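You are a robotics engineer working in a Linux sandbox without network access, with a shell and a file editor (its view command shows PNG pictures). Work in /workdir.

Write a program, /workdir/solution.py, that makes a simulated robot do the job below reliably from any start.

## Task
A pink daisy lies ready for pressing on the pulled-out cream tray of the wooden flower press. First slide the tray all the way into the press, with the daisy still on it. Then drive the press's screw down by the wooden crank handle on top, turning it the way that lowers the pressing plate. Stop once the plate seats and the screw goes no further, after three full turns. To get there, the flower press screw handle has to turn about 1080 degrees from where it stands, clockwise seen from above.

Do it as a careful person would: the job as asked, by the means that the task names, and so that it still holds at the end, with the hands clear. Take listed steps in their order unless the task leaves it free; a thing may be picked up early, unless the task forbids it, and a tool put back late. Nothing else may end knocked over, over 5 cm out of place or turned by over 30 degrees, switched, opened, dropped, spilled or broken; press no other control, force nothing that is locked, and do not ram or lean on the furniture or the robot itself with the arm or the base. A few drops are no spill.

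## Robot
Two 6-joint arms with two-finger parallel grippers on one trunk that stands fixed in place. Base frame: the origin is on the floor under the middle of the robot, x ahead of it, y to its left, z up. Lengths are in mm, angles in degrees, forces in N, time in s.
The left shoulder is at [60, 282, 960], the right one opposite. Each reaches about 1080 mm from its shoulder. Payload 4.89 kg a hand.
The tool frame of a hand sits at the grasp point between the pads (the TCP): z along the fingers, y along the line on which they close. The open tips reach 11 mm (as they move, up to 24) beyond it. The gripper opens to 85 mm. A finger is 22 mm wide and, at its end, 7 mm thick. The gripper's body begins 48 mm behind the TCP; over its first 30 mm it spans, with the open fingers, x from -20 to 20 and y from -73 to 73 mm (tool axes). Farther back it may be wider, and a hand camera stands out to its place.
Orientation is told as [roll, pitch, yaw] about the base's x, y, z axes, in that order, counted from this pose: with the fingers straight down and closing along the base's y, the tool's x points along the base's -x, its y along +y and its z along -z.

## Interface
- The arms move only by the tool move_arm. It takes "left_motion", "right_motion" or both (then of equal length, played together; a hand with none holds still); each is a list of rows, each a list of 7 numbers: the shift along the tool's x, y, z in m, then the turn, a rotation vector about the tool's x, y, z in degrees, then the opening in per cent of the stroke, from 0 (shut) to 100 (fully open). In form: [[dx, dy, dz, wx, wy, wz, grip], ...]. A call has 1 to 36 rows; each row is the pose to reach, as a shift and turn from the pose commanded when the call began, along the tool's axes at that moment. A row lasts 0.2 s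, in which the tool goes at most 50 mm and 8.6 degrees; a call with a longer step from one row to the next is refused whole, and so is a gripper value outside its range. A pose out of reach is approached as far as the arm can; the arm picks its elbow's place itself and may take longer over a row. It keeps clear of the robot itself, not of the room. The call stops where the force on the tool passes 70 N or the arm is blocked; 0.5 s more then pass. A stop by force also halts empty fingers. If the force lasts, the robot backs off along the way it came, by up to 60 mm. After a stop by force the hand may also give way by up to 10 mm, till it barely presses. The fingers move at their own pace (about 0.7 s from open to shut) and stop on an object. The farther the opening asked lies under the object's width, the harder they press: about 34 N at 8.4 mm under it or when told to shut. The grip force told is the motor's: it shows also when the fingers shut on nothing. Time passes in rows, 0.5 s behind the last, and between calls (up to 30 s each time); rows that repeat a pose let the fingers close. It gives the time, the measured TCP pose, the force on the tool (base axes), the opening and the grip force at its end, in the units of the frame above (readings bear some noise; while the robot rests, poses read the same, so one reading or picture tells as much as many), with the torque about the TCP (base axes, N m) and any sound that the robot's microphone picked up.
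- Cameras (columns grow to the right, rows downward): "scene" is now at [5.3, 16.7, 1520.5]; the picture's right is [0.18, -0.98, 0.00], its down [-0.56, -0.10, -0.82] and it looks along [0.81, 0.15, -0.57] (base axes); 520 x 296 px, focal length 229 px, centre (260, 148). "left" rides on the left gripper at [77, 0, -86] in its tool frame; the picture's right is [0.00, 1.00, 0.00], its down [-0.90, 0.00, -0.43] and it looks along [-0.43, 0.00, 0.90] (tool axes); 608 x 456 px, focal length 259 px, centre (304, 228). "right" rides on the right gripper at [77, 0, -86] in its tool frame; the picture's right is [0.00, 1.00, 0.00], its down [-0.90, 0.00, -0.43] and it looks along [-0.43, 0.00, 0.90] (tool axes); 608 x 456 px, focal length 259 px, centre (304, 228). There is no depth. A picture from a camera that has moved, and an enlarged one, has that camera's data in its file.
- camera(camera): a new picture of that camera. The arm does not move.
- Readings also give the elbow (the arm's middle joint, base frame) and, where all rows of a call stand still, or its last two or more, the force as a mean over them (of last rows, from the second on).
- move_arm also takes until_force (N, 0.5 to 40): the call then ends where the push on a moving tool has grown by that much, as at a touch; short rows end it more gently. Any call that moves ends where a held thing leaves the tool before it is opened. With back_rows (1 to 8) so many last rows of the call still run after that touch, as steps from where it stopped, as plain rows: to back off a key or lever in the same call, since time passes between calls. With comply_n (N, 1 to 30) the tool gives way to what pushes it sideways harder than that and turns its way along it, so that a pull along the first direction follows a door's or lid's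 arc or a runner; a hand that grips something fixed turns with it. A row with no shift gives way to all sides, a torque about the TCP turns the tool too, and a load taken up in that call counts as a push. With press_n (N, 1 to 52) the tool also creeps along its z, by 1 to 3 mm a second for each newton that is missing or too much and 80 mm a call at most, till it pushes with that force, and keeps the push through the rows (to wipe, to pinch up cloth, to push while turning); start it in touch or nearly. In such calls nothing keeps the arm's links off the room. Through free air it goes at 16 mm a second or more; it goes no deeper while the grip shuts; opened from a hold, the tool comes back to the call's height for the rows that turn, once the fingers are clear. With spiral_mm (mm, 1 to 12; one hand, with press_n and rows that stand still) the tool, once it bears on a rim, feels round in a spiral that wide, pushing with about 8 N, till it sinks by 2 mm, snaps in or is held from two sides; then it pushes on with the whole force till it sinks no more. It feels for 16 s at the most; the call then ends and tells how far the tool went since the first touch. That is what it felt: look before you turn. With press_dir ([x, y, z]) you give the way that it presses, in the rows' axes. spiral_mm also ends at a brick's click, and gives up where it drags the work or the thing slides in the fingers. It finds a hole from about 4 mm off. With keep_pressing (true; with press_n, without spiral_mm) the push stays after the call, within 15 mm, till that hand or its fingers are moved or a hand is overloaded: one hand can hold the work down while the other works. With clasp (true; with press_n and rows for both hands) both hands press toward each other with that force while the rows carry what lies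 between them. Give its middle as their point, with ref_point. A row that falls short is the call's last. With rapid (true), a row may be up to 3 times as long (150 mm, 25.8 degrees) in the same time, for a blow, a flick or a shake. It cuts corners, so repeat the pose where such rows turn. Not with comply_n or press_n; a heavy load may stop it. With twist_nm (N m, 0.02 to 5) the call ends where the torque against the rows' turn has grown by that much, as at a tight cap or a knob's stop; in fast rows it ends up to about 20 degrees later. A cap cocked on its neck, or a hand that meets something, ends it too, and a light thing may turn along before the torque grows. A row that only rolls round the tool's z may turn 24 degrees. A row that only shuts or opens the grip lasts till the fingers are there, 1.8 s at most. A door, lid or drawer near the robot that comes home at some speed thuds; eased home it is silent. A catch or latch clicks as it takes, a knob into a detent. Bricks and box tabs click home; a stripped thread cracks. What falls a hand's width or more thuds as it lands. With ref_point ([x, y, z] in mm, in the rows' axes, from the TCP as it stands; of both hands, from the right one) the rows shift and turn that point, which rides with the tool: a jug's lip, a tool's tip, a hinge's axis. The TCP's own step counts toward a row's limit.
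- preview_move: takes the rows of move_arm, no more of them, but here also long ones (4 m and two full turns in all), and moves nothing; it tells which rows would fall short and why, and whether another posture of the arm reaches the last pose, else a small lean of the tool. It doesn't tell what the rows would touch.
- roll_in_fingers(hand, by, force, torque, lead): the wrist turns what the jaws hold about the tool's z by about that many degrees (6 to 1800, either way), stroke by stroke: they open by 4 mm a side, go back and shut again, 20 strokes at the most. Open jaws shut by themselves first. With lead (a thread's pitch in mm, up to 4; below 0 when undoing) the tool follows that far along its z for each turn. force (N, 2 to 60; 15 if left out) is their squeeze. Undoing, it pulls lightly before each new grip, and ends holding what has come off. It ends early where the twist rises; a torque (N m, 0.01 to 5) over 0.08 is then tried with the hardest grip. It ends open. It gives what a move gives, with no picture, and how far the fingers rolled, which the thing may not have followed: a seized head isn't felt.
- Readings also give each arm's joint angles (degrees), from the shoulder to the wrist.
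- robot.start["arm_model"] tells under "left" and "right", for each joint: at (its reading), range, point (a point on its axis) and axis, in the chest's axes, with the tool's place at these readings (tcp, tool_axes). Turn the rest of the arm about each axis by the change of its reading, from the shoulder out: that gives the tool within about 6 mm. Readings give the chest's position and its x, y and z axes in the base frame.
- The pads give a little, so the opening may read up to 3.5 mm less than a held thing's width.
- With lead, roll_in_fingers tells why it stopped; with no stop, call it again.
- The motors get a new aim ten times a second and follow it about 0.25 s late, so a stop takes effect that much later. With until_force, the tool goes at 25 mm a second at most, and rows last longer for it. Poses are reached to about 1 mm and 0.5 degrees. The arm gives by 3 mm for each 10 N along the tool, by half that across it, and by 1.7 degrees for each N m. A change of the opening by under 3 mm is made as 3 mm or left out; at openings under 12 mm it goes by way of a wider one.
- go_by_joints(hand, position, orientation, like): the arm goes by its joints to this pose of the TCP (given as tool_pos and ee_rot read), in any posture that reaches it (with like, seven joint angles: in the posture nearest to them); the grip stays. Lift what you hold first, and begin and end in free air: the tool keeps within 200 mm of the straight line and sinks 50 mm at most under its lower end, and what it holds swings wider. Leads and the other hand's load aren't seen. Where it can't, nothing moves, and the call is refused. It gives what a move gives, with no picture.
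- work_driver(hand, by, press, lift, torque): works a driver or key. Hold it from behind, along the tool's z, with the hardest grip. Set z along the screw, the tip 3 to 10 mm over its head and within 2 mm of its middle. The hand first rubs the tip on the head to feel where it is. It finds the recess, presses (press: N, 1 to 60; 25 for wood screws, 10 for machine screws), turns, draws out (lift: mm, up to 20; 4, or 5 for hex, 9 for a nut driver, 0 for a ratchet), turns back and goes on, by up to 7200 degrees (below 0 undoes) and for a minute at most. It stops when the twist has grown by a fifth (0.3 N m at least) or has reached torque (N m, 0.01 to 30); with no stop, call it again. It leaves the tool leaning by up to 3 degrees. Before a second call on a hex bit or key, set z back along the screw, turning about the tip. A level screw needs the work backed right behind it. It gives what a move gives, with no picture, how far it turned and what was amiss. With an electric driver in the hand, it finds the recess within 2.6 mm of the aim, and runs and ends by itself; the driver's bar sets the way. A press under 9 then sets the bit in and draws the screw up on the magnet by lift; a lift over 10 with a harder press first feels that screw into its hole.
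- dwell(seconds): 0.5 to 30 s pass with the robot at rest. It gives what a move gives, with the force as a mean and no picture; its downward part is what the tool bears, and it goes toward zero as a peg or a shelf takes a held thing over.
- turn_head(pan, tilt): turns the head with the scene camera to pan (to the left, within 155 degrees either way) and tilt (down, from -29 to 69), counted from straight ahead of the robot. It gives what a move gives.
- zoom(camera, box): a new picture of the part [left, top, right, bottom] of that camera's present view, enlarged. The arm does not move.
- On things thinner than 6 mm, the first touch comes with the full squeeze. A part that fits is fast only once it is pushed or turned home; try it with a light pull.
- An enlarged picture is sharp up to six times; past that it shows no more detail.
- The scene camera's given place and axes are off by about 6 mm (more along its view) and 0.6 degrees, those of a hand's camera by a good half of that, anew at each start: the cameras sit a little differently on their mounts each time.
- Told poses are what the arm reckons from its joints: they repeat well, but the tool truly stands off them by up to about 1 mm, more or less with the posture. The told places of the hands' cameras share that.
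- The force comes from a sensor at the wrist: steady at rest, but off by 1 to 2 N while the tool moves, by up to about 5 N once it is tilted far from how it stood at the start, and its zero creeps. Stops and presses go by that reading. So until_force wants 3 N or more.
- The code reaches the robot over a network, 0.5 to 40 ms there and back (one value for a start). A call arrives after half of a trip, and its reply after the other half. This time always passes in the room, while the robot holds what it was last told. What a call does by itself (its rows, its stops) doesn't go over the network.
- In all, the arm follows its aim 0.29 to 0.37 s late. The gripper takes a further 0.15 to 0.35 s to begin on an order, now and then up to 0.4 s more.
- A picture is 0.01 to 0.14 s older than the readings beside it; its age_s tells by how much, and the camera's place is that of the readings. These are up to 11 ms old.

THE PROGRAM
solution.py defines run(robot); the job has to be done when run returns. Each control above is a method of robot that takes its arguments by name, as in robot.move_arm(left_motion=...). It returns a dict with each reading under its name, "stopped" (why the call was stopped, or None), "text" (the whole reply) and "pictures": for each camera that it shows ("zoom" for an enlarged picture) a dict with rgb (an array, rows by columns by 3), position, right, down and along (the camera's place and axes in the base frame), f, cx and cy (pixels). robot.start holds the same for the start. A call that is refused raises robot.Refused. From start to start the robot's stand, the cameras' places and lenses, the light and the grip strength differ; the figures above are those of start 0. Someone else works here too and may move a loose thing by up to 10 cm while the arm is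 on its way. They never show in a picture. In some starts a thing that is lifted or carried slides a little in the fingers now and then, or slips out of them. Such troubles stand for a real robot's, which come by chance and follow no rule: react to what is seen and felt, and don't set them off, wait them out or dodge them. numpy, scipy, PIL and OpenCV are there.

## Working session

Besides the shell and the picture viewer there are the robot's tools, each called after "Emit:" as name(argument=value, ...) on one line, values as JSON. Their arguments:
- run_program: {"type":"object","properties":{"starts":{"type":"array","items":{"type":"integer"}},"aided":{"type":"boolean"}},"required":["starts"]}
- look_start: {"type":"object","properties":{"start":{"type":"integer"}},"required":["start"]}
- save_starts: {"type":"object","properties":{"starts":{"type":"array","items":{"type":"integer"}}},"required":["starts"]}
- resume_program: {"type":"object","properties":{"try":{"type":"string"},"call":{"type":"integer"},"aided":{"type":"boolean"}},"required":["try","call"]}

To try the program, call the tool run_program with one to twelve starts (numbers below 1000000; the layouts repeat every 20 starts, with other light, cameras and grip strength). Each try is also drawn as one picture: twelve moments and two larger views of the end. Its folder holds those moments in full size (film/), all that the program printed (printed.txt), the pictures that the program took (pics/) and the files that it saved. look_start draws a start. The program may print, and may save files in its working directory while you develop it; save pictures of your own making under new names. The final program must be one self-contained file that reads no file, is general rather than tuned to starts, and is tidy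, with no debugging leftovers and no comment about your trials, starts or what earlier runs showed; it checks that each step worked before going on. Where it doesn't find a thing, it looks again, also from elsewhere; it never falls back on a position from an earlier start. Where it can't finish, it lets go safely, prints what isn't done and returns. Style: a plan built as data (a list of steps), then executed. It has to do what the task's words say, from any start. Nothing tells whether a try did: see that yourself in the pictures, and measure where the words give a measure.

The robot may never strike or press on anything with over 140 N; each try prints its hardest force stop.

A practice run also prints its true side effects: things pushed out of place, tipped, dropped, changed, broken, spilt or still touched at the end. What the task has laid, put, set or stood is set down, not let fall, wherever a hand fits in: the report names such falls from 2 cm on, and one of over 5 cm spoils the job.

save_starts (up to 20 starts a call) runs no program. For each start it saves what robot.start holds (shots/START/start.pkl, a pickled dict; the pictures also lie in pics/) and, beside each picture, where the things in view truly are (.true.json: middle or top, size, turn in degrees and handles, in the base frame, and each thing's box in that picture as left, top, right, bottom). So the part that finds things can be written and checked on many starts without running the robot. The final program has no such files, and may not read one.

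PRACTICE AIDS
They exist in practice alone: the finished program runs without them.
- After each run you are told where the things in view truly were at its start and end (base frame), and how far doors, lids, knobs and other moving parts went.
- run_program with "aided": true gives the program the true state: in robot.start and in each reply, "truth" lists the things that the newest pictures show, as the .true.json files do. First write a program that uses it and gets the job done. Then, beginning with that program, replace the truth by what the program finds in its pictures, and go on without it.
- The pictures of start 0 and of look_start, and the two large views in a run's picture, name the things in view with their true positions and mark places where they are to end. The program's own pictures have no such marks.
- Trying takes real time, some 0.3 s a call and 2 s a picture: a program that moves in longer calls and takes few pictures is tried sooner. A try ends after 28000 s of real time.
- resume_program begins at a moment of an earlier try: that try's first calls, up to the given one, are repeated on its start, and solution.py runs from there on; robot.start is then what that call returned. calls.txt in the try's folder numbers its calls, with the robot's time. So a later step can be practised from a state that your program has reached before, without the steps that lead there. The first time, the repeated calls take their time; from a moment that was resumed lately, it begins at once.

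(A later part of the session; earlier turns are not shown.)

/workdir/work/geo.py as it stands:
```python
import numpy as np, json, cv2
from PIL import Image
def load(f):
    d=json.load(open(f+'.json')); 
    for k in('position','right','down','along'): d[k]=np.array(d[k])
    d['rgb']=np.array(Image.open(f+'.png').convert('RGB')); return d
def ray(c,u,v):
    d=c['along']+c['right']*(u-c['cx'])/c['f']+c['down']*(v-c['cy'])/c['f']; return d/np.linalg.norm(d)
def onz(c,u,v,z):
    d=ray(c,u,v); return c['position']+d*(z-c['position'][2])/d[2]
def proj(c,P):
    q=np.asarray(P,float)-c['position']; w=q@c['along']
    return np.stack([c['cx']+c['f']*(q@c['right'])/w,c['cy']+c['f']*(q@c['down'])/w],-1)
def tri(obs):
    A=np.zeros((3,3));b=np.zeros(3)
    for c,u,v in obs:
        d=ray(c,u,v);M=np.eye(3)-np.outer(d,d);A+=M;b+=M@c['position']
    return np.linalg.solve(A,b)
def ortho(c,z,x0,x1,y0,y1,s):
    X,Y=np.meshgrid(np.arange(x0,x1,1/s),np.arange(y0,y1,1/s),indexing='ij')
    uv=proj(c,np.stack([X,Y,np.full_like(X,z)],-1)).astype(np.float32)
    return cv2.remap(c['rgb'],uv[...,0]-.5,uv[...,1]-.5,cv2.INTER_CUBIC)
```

View /workdir/work/m.png

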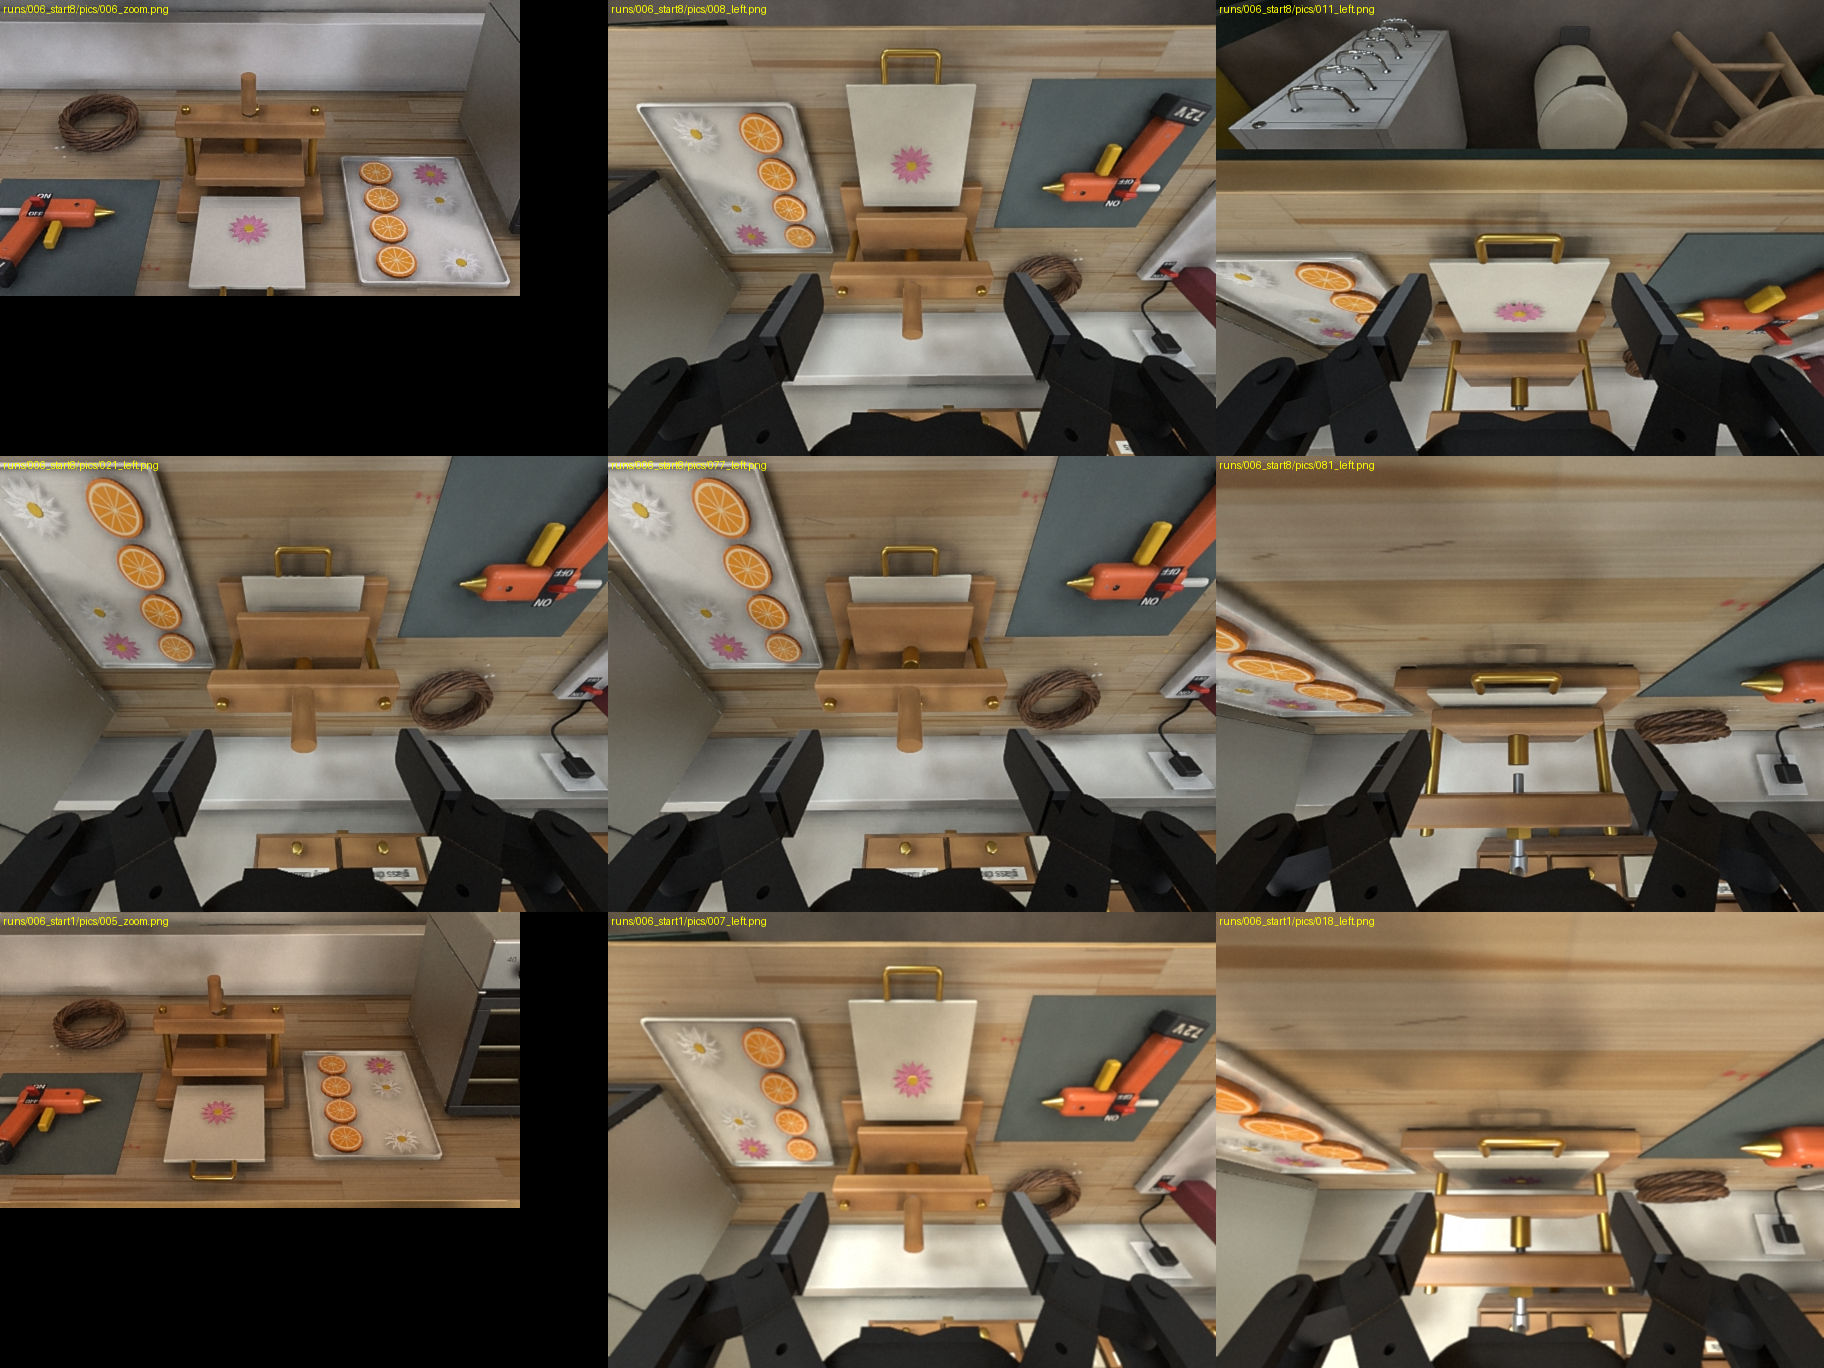

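```bash
cd /workdir; cat > work/calib.py <<'EOF'
import sys; sys.path.insert(0,'/workdir/work')
from geo import *
from scipy.optimize import least_squares
from scipy.spatial.transform import Rotation as Rot
from scipy.ndimage import map_coordinates
import glob
D0=dict(bx=90,by=110,b0=4,b1=24,tx0=-105,tx1=65,ty=74,t0=26,t1=32,px=70,py=70,p0=57,p1=77,cx=25,cy=110,c0=115,c1=140,
 hx=-135,hy=29,hz=29,hr=3.5,posty=95,postr=6,gr=10,g0=183,g1=236,arm=60,az=179,ar=4,bev=2.5,tbev=1.5,ramr=10)
def parts(d):
    B=[(0,(-d['bx'],-d['by'],d['b0']),(d['bx'],d['by'],d['b1']),d['bev']),
       (1,(d['tx0'],-d['ty'],d['t0']),(d['tx1'],d['ty'],d['t1']),d['tbev']),
       (2,(-d['px'],-d['py'],d['p0']),(d['px'],d['py'],d['p1']),d['bev']),
       (0,(-d['cx'],-d['cy'],d['c0']),(d['cx'],d['cy'],d['c1']),d['bev'])]
    R=[(1,(d['hx'],-d['hy'],d['hz']),(d['hx'],d['hy'],d['hz']),d['hr'])]
    for s in(-1,1):
        R+=[(1,(d['hx'],s*d['hy'],d['hz']),(d['tx0'],s*d['hy'],d['hz']),d['hr']),(0,(0,s*d['posty'],d['b1']),(0,s*d['posty'],d['c0']),d['postr'])]
    R+=[(3,(-d['arm'],0,d['g0']),(-d['arm'],0,d['g1']),d['gr']),(3,(-d['arm'],0,d['az']),(-8,0,d['az']),d['ar']),(2,(0,0,d['p1']),(0,0,d['p1']+25),d['ramr'])]
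    return B,R
def Rz(a):
    c,s=np.cos(np.radians(a)),np.sin(np.radians(a)); return np.array([[c,-s,0],[s,c,0],[0,0,1]])
def frames(st):
    x,y,z,yaw,ext,drop,ang=st; R=Rz(yaw); o=np.array([x,y,z])
    return [(R,o),(R,o+R@[-ext,0,0]),(R,o+[0,0,-drop]),(Rz(yaw-ang),o)]
def samples(d,st,eye,counts=None):
    B,R=parts(d); F=frames(st); P=[];T=[];ok=[];ids=[];cn=[]
    def add(k,a,b,r,side,n1=None,n2=None):
        Rm,o=F[k]; e=Rm.T@(eye-o); L=np.linalg.norm(b-a); t=(b-a)/L
        n=counts[len(cn)] if counts else max(2,int(L/5)); cn.append(n)
        m=min(4,L/4); p=a+np.outer(np.linspace(m,L-m,n),t); v=e-p; v-=np.outer(v@t,t); dist=np.linalg.norm(v,axis=1)[:,None]; v/=dist
        w=np.cross(t,v); good=np.ones(n,bool)
        if n1 is None: off=side*w*np.sqrt(np.maximum(0,1-(r/dist)**2))+v*r/dist
        else:
            f1,f2=v@n1>0,v@n2>0; mid=(n1+n2)/2**.5
            off=np.where((f1&f2)[:,None],mid,w*np.sign(w@mid)[:,None]); good=f1|f2
        P.append((p+r*off)@Rm.T+o);T.append(np.tile(Rm@t,(n,1)));ok.append(good);ids.append(np.full(n,len(cn)))
    for k,lo,hi,r in B:
        c=(np.array(lo)+hi)/2;h=(np.array(hi)-lo)/2-r;I=np.eye(3)
        for i in range(3):
            j,l=(i+1)%3,(i+2)%3
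            for s in(-1,1):
                for u in(-1,1):
                    m=c+s*h[j]*I[j]+u*h[l]*I[l]; add(k,m-h[i]*I[i],m+h[i]*I[i],r,0,s*I[j],u*I[l])
    for k,a,b,r in R:
        for s in(-1,1): add(k,np.array(a,float),np.array(b,float),r,s)
    return np.concatenate(P),np.concatenate(T),np.concatenate(ok),np.concatenate(ids),cn
def hit(P,eye,Rm,o,lo,hi):
    a=(P-o)@Rm; d=(eye-o)@Rm-a; d=np.where(abs(d)<1e-9,1e-9,d)
    t0=(lo-a)/d;t1=(hi-a)/d
    return np.maximum(np.minimum(t0,t1).max(1),0)<np.minimum(np.maximum(t0,t1).min(1),1)
def visible(d,st,c,P):
    B,R=parts(d);F=frames(st);eye=c['position'];v=np.ones(len(P),bool)
    for k,lo,hi,r in B: v&=~hit(P,eye,*F[k],np.array(lo)+r*.7,np.array(hi)-r*.7)
    for k,a,b,r in R: v&=~hit(P,eye,*F[k],np.minimum(a,b)-r*.65,np.maximum(a,b)+r*.65)
    uv=proj(c,P);H,W=c['rgb'].shape[:2]
    v&=(uv[:,0]>8)&(uv[:,0]<W-8)&(uv[:,1]>8)&(uv[:,1]<H-8)&((P-eye)@c['along']>20)
    if 'dark' in c:
        u=np.clip(uv,0,[W-1,H-1]).astype(int); v&=~c['dark'][u[:,1],u[:,0]]
    return v
def feat(rgb):
    l=np.log(cv2.GaussianBlur(rgb.astype(np.float32),(0,0),.7)+15)
    return np.dstack([l.mean(2),2*(l[...,0]-l[...,2]),4*(l[...,0]-l[...,1])])
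def corrected(c,k):
    A=np.stack([c['right'],c['down'],c['along']],1); A2=A@Rot.from_rotvec(k[3:],degrees=True).as_matrix()
    return dict(c,position=c['position']+A@k[:3],right=A2[:,0],down=A2[:,1],along=A2[:,2])
def match(c,P,T,reach):
    uv=proj(c,P);t=proj(c,P+T)-uv;t/=np.linalg.norm(t,axis=1)[:,None];n=np.stack([-t[:,1],t[:,0]],1)
    s=np.arange(-reach-1,reach+1.01,.5); prof=0
    for a in(-1.5,0,1.5):
        g=(uv[:,None]+s[None,:,None]*n[:,None]+a*t[:,None]-.5).astype(np.float32)
        prof=prof+cv2.remap(c['F'],g[...,0],g[...,1],cv2.INTER_LINEAR,borderMode=cv2.BORDER_REPLICATE)/3
    G=np.linalg.norm(prof[:,2:]-prof[:,:-2],axis=2); s=s[1:-1]
    pk=(G[:,1:-1]>=G[:,2:])&(G[:,1:-1]>=G[:,:-2]); sc=pk*np.minimum(G[:,1:-1],.15)*np.exp(-.5*(s[1:-1]/(reach*.6))**2)
    i=sc.argmax(1)+1;r=np.arange(len(i));a,b,cc=G[r,i-1],G[r,i],G[r,i+1]
    off=s[i]+.25*(a-cc)/np.minimum(a-2*b+cc,-1e-6)
    return uv+off[:,None]*n,n,(sc.max(1)>0)*np.clip(b/.1,0,1)
def draw(c,P,S=2,ex=None):
    im=cv2.resize(c['rgb'],None,fx=S,fy=S,interpolation=cv2.INTER_CUBIC)
    for u,v in proj(c,P)*S: cv2.circle(im,(int(u),int(v)),1,(0,255,255),-1)
    return im
def prep(f):
    c=load(f);c['F']=feat(c['rgb'])
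    m=(c['rgb'].max(2)<62).astype(np.uint8);m[:240]=0
    c['dark']=cv2.dilate(cv2.morphologyEx(m,cv2.MORPH_OPEN,np.ones((5,5))),np.ones((21,21)))>0
    return c
V=[]
def V_(run,x,y,items):
    for n,ext,drop,ang in items: V.append((run,prep(f'/workdir/runs/{run}/pics/{n:03d}_left'),[x,y,900,0,ext,drop,ang]))
V_('002_start0',694,20,[(n,130,0,0) for n in(8,10,14,16,18)])
V_('005_start2',794,20,[(12,0,0,0),(14,0,0,0),(17,0,0,0),(21,0,0,0),(25,0,2.3,107.4),(36,0,2.7,122.7),(38,0,2.7,122.7),(40,0,2.7,122.7)])
V_('006_start8',694,20,[(8,130,0,0),(11,130,0,0),(19,0,0,0),(21,0,0,0),(24,0,0,0),(32,0,2.3,108),(37,0,6.3,288),(77,0,23.5,1078.5),(81,0,23.5,1078.5)])
if __name__=='__main__':
    runs=sorted({v[0] for v in V}); K={r:np.zeros(6) for r in runs}; d=dict(D0)
    names=[k for k in d if k not in('g0','g1','arm')]
    for it,reach in enumerate([8,6,5,4,3,3,2,2]):
        obs=[]
        for run,c,st in V:
            cc=corrected(c,K[run]);P,T,ok,ids,cn=samples(d,st,cc['position']);ok&=visible(d,st,cc,P)
            q,n,w=match(cc,P[ok],T[ok],reach);obs.append((ok,cn,q,n,w))
        free=names if it>0 else []
        def res(x):
            dd=dict(d);dd.update(zip(free,x[18:]));out=[]
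            for (run,c,st),(ok,cn,q,n,w) in zip(V,obs):
                k=x[6*runs.index(run):][:6];cc=corrected(c,k)
                P=samples(dd,st,cc['position'],cn)[0][ok];out.append(((proj(cc,P)-q)*n).sum(1)*w)
            out.append(x[:18]/np.tile([3,3,3,.35,.35,.35],3));out.append((x[18:]-[D0[k] for k in free])/5)
            return np.concatenate(out)
        s=least_squares(res,np.r_[np.concatenate([K[r] for r in runs]),[d[k] for k in free]],loss='cauchy',f_scale=max(.5,reach/4),max_nfev=6,diff_step=None)
        d.update(zip(free,s.x[18:]));K={r:s.x[6*i:6*i+6] for i,r in enumerate(runs)}
        print(reach,np.median(abs(s.fun)).round(2),{k:round(float(v),1) for k,v in d.items()},{r:k.round(2).tolist() for r,k in K.items()},flush=True)
    ims=[]
    for i in(1,4,5,9,10,21):
        run,c,st=V[i];cc=corrected(c,K[run]);P,T,ok,ids,cn=samples(d,st,cc['position']);ok&=visible(d,st,cc,P)
        ims.append(draw(cc,P[ok])[:760,280:930])
    Image.fromarray(np.vstack([np.hstack(ims[:3]),np.hstack(ims[3:])])).save('/workdir/work/m.png')
EOF
time python3 work/calib.py | tail -3
```

```text
3 0.36 {'bx': 89.3, 'by': 109.7, 'b0': 5.0, 'b1': 23.7, 'tx0': -100.9, 'tx1': -236.0, 'ty': 74.8, 't0': 27.1, 't1': 31.4, 'px': 68.1, 'py': 79.1, 'p0': 57.7, 'p1': 75.7, 'cx': 25.3, 'cy': 109.3, 'c0': 116.0, 'c1': 141.0, 'hx': -136.2, 'hy': 28.9, 'hz': 29.0, 'hr': 3.5, 'posty': 95.2, 'postr': 5.8, 'gr': 9.7, 'g0': 183.0, 'g1': 236.0, 'arm': 60.0, 'az': 170.7, 'ar': -2.3, 'bev': 0.3, 'tbev': -2.1, 'ramr': 10.9} {'002_start0': [-0.34, 3.19, -2.66, -0.24, -0.3, 0.04], '005_start2': [-2.31, 0.54, -6.15, -0.12, -0.09, -0.21], '006_start8': [0.06, 0.74, -0.3, 0.23, -0.0, 0.2]}
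2 0.32 {'bx': 89.4, 'by': 109.7, 'b0': 5.3, 'b1': 23.8, 'tx0': -100.4, 'tx1': -236.1, 'ty': 74.4, 't0': 29.0, 't1': 31.1, 'px': 67.9, 'py': 79.1, 'p0': 57.7, 'p1': 75.8, 'cx': 25.2, 'cy': 109.2, 'c0': 116.1, 'c1': 141.1, 'hx': -135.0, 'hy': 29.0, 'hz': 29.0, 'hr': 3.5, 'posty': 95.2, 'postr': 5.8, 'gr': 9.7, 'g0': 183.0, 'g1': 236.0, 'arm': 60.0, 'az': 170.8, 'ar': -2.3, 'bev': 0.1, 'tbev': -3.7, 'ramr': 10.8} {'002_start0': [-0.09, 3.75, -2.8, -0.17, -0.32, 0.05], '005_start2': [-2.51, 0.47, -6.3, -0.15, -0.06, -0.21], '006_start8': [0.01, 0.98, -0.39, 0.25, 0.0, 0.18]}
2 0.32 {'bx': 89.6, 'by': 109.7, 'b0': 5.4, 'b1': 23.7, 'tx0': -100.6, 'tx1': -235.9, 'ty': 74.2, 't0': 31.1, 't1': 31.0, 'px': 68.0, 'py': 79.1, 'p0': 57.6, 'p1': 75.7, 'cx': 25.2, 'cy': 109.2, 'c0': 116.0, 'c1': 141.0, 'hx': -135.0, 'hy': 29.0, 'hz': 29.0, 'hr': 3.5, 'posty': 95.3, 'postr': 5.8, 'gr': 9.7, 'g0': 183.0, 'g1': 236.0, 'arm': 60.0, 'az': 170.7, 'ar': -2.3, 'bev': -0.1, 'tbev': -3.3, 'ramr': 10.8} {'002_start0': [0.07, 3.63, -2.92, -0.18, -0.34, 0.07], '005_start2': [-2.61, 0.41, -6.46, -0.15, -0.05, -0.2], '006_start8': [0.01, 0.99, -0.48, 0.27, 0.0, 0.18]}
real	3m5.491s
user	3m10.680s
sys	0m0.357s
```

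View /workdir/work/m.png

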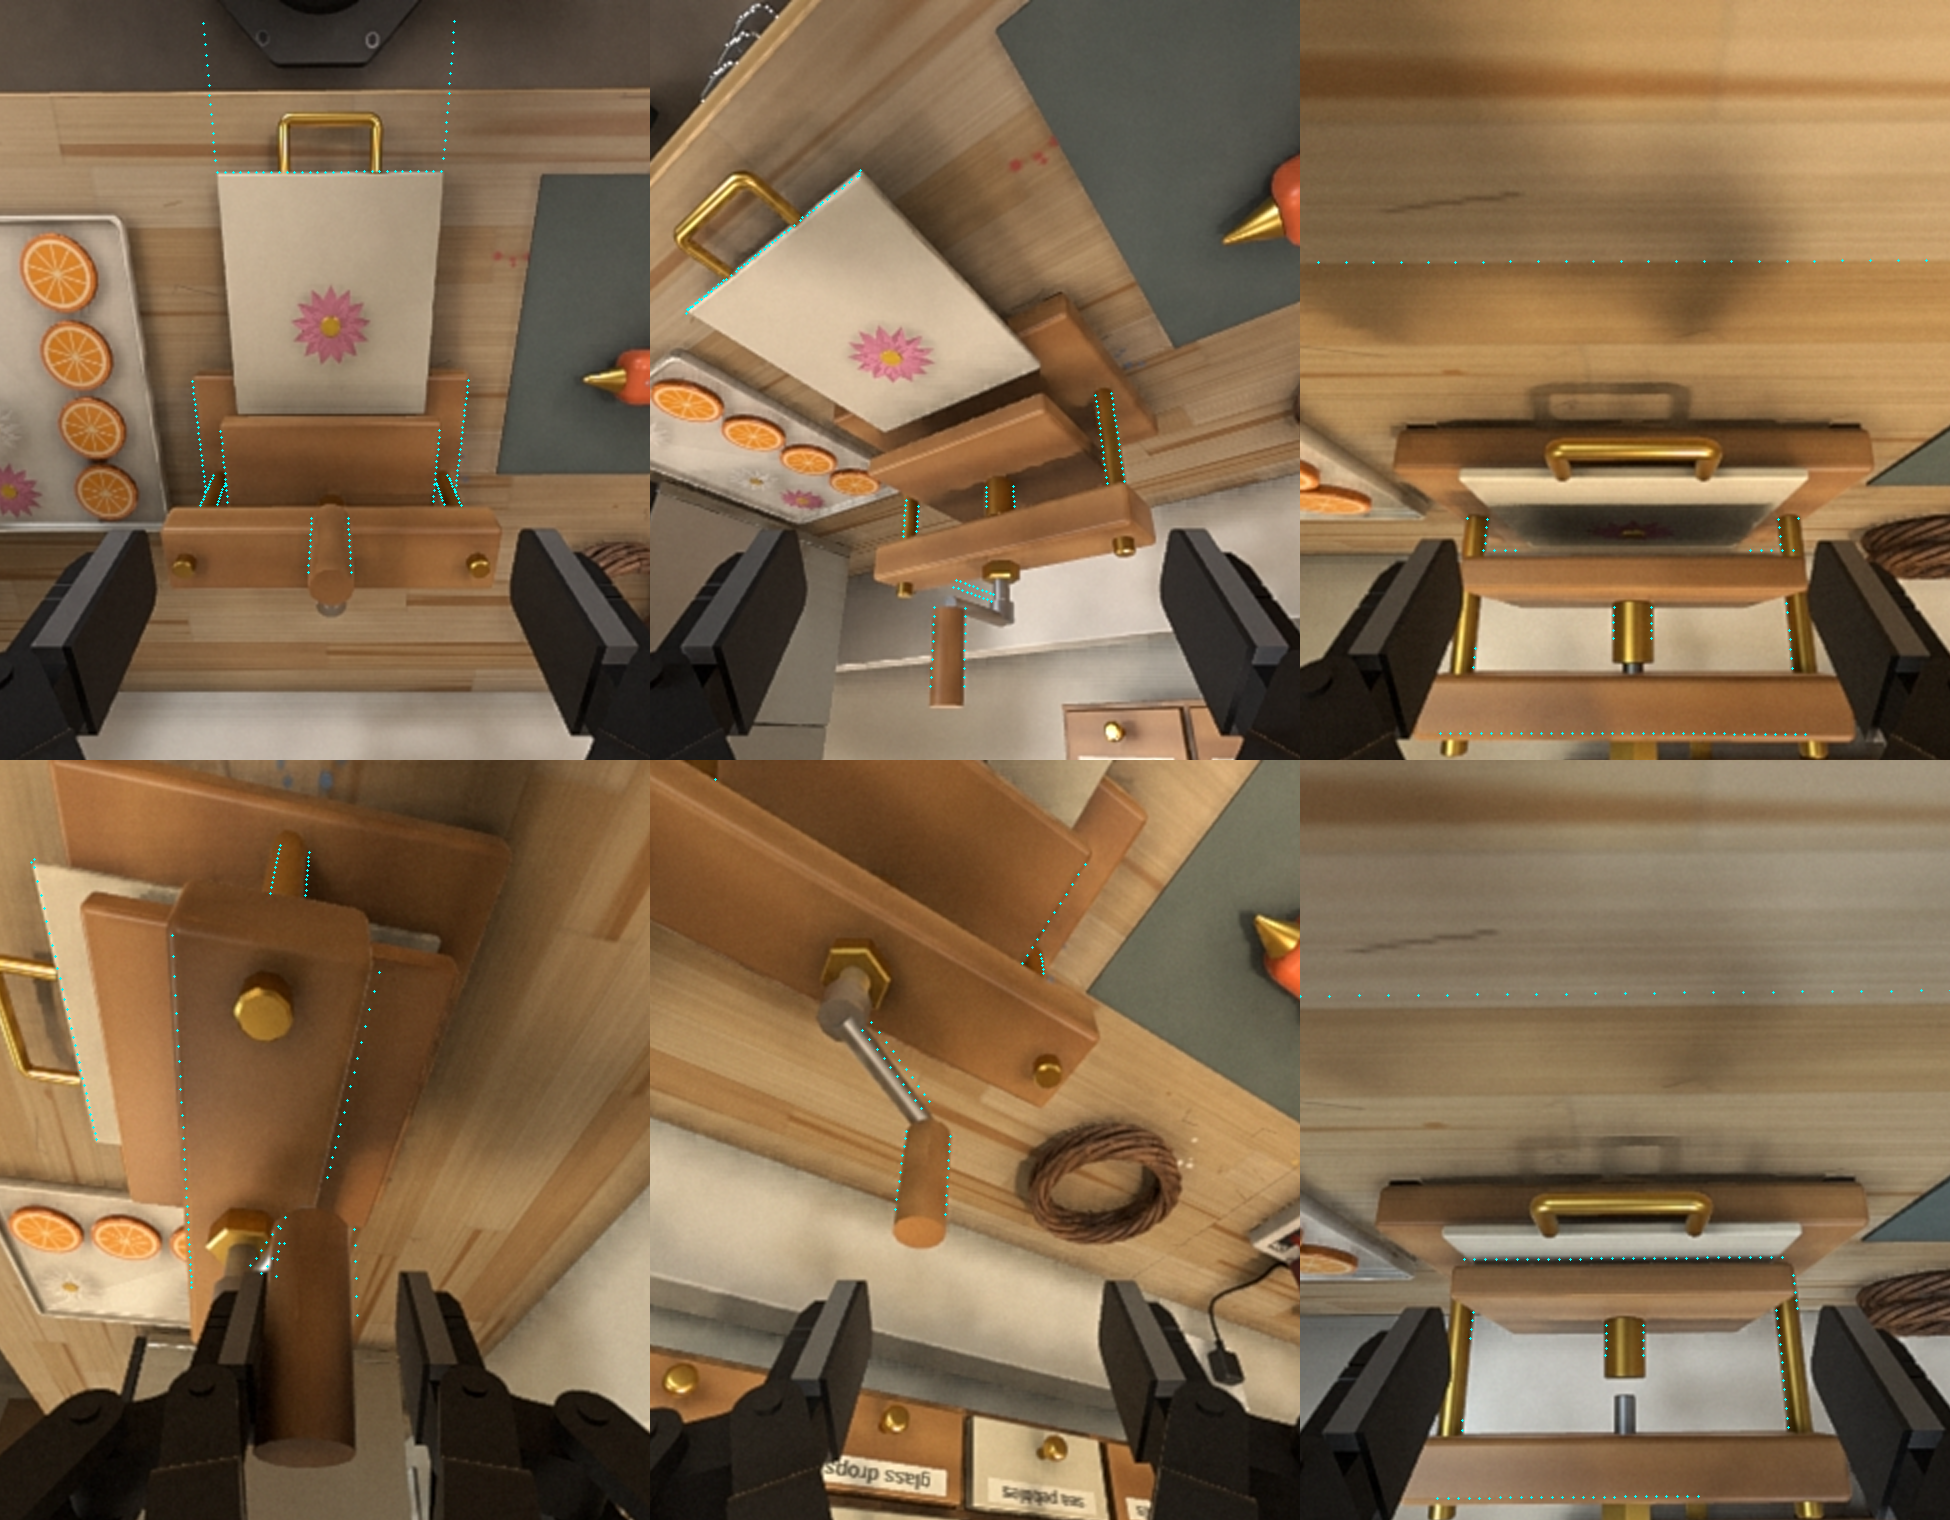

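```bash
cd /workdir; python3 - <<'EOF'
s=open('work/calib.py').read()
s=s.replace("px=70,py=70,p0=57,p1=77","px=70,py=80,p0=58,p1=76").replace("c0=115,c1=140","c0=116,c1=141").replace("ty=74","ty=75").replace("b0=4,b1=24","b0=4,b1=25").replace("az=179","az=180")
a=s.index("    names=[k for k");b=s.index("    ims=[]")
s=s[:a]+'''    names=[k for k in d if k not in('g0','g1','arm','bev','tbev')]
    for it,reach in enumerate([8,5,5,4,3,3,2,2,2]):
        free=names if it>1 else []
        Js=[];rs=[];ws=[]
        for run,c,st in V:
            k=K[run];cc=corrected(c,k);P,T,ok,ids,cn=samples(d,st,cc['position']);ok&=visible(d,st,cc,P)
            q,n,w=match(cc,P[ok],T[ok],reach)
            f=lambda cc,P:((proj(cc,P[ok])-q)*n).sum(1)
            r=f(cc,P);J=np.zeros((len(r),18+len(free)))
            for j in range(6): J[:,6*runs.index(run)+j]=(f(corrected(c,k+.01*np.eye(6)[j]),P)-r)/.01
            for j,nm in enumerate(free): J[:,18+j]=np.clip((f(cc,samples(dict(d,**{nm:d[nm]+.01}),st,cc['position'],cn)[0])-r)/.01,-5,5)
            Js.append(J);rs.append(r);ws.append(w)
        J,r,w=np.vstack(Js),np.concatenate(rs),np.concatenate(ws)
        x0=np.r_[np.concatenate([K[r_] for r_ in runs]),[d[k]-D0[k] for k in free]];pr=1/np.r_[np.tile([3,3,3,.35,.35,.35],3),[1.5]*len(free)]**2
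        dx=np.zeros(len(x0))
        for _ in range(10):
            W=w/(1+((r+J@dx)/max(.6,reach/4))**2)
            dx=-np.linalg.solve(J.T@(J*W[:,None])+np.diag(pr),J.T@(W*r)+pr*x0)
        for j,k in enumerate(free): d[k]+=np.clip(dx[18+j],-1,1)
        K={r_:K[r_]+dx[6*i:6*i+6] for i,r_ in enumerate(runs)}
        print(reach,np.median(abs(r)).round(2),{k:round(float(v),1) for k,v in d.items()},{r:k.round(2).tolist() for r,k in K.items()},flush=True)
'''+s[b:]
open('work/calib.py','w').write(s)
EOF
time python3 work/calib.py | tail -2
```

```text
2 0.42 {'bx': 90.0, 'by': 110.2, 'b0': 3.5, 'b1': 23.8, 'tx0': -101.6, 'tx1': 70.8, 'ty': 75.7, 't0': 27.0, 't1': 31.9, 'px': 68.5, 'py': 79.8, 'p0': 55.9, 'p1': 75.2, 'cx': 26.1, 'cy': 109.9, 'c0': 115.0, 'c1': 140.9, 'hx': -132.5, 'hy': 30.6, 'hz': 28.8, 'hr': 2.7, 'posty': 95.3, 'postr': 5.9, 'gr': 9.6, 'g0': 183.0, 'g1': 236.0, 'arm': 60.0, 'az': 183.0, 'ar': 4.8, 'bev': 2.5, 'tbev': 1.5, 'ramr': 10.8} {'002_start0': [-0.46, 3.31, -2.54, -0.15, -0.29, 0.05], '005_start2': [-2.34, 1.15, -6.16, 0.11, -0.1, -0.15], '006_start8': [-0.71, 0.44, -0.14, 0.28, 0.11, 0.2]}
2 0.4 {'bx': 90.1, 'by': 110.2, 'b0': 3.5, 'b1': 23.8, 'tx0': -101.6, 'tx1': 70.7, 'ty': 75.7, 't0': 26.9, 't1': 31.9, 'px': 68.5, 'py': 79.9, 'p0': 55.7, 'p1': 75.2, 'cx': 26.1, 'cy': 109.9, 'c0': 115.0, 'c1': 140.9, 'hx': -132.5, 'hy': 30.7, 'hz': 28.8, 'hr': 2.7, 'posty': 95.3, 'postr': 5.9, 'gr': 9.6, 'g0': 183.0, 'g1': 236.0, 'arm': 60.0, 'az': 182.9, 'ar': 4.8, 'bev': 2.5, 'tbev': 1.5, 'ramr': 10.8} {'002_start0': [-0.44, 3.22, -2.53, -0.16, -0.29, 0.04], '005_start2': [-2.35, 1.08, -6.14, 0.1, -0.1, -0.16], '006_start8': [-0.8, 0.41, -0.09, 0.28, 0.13, 0.2]}
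real	0m25.001s
user	0m25.910s
sys	0m0.266s
```

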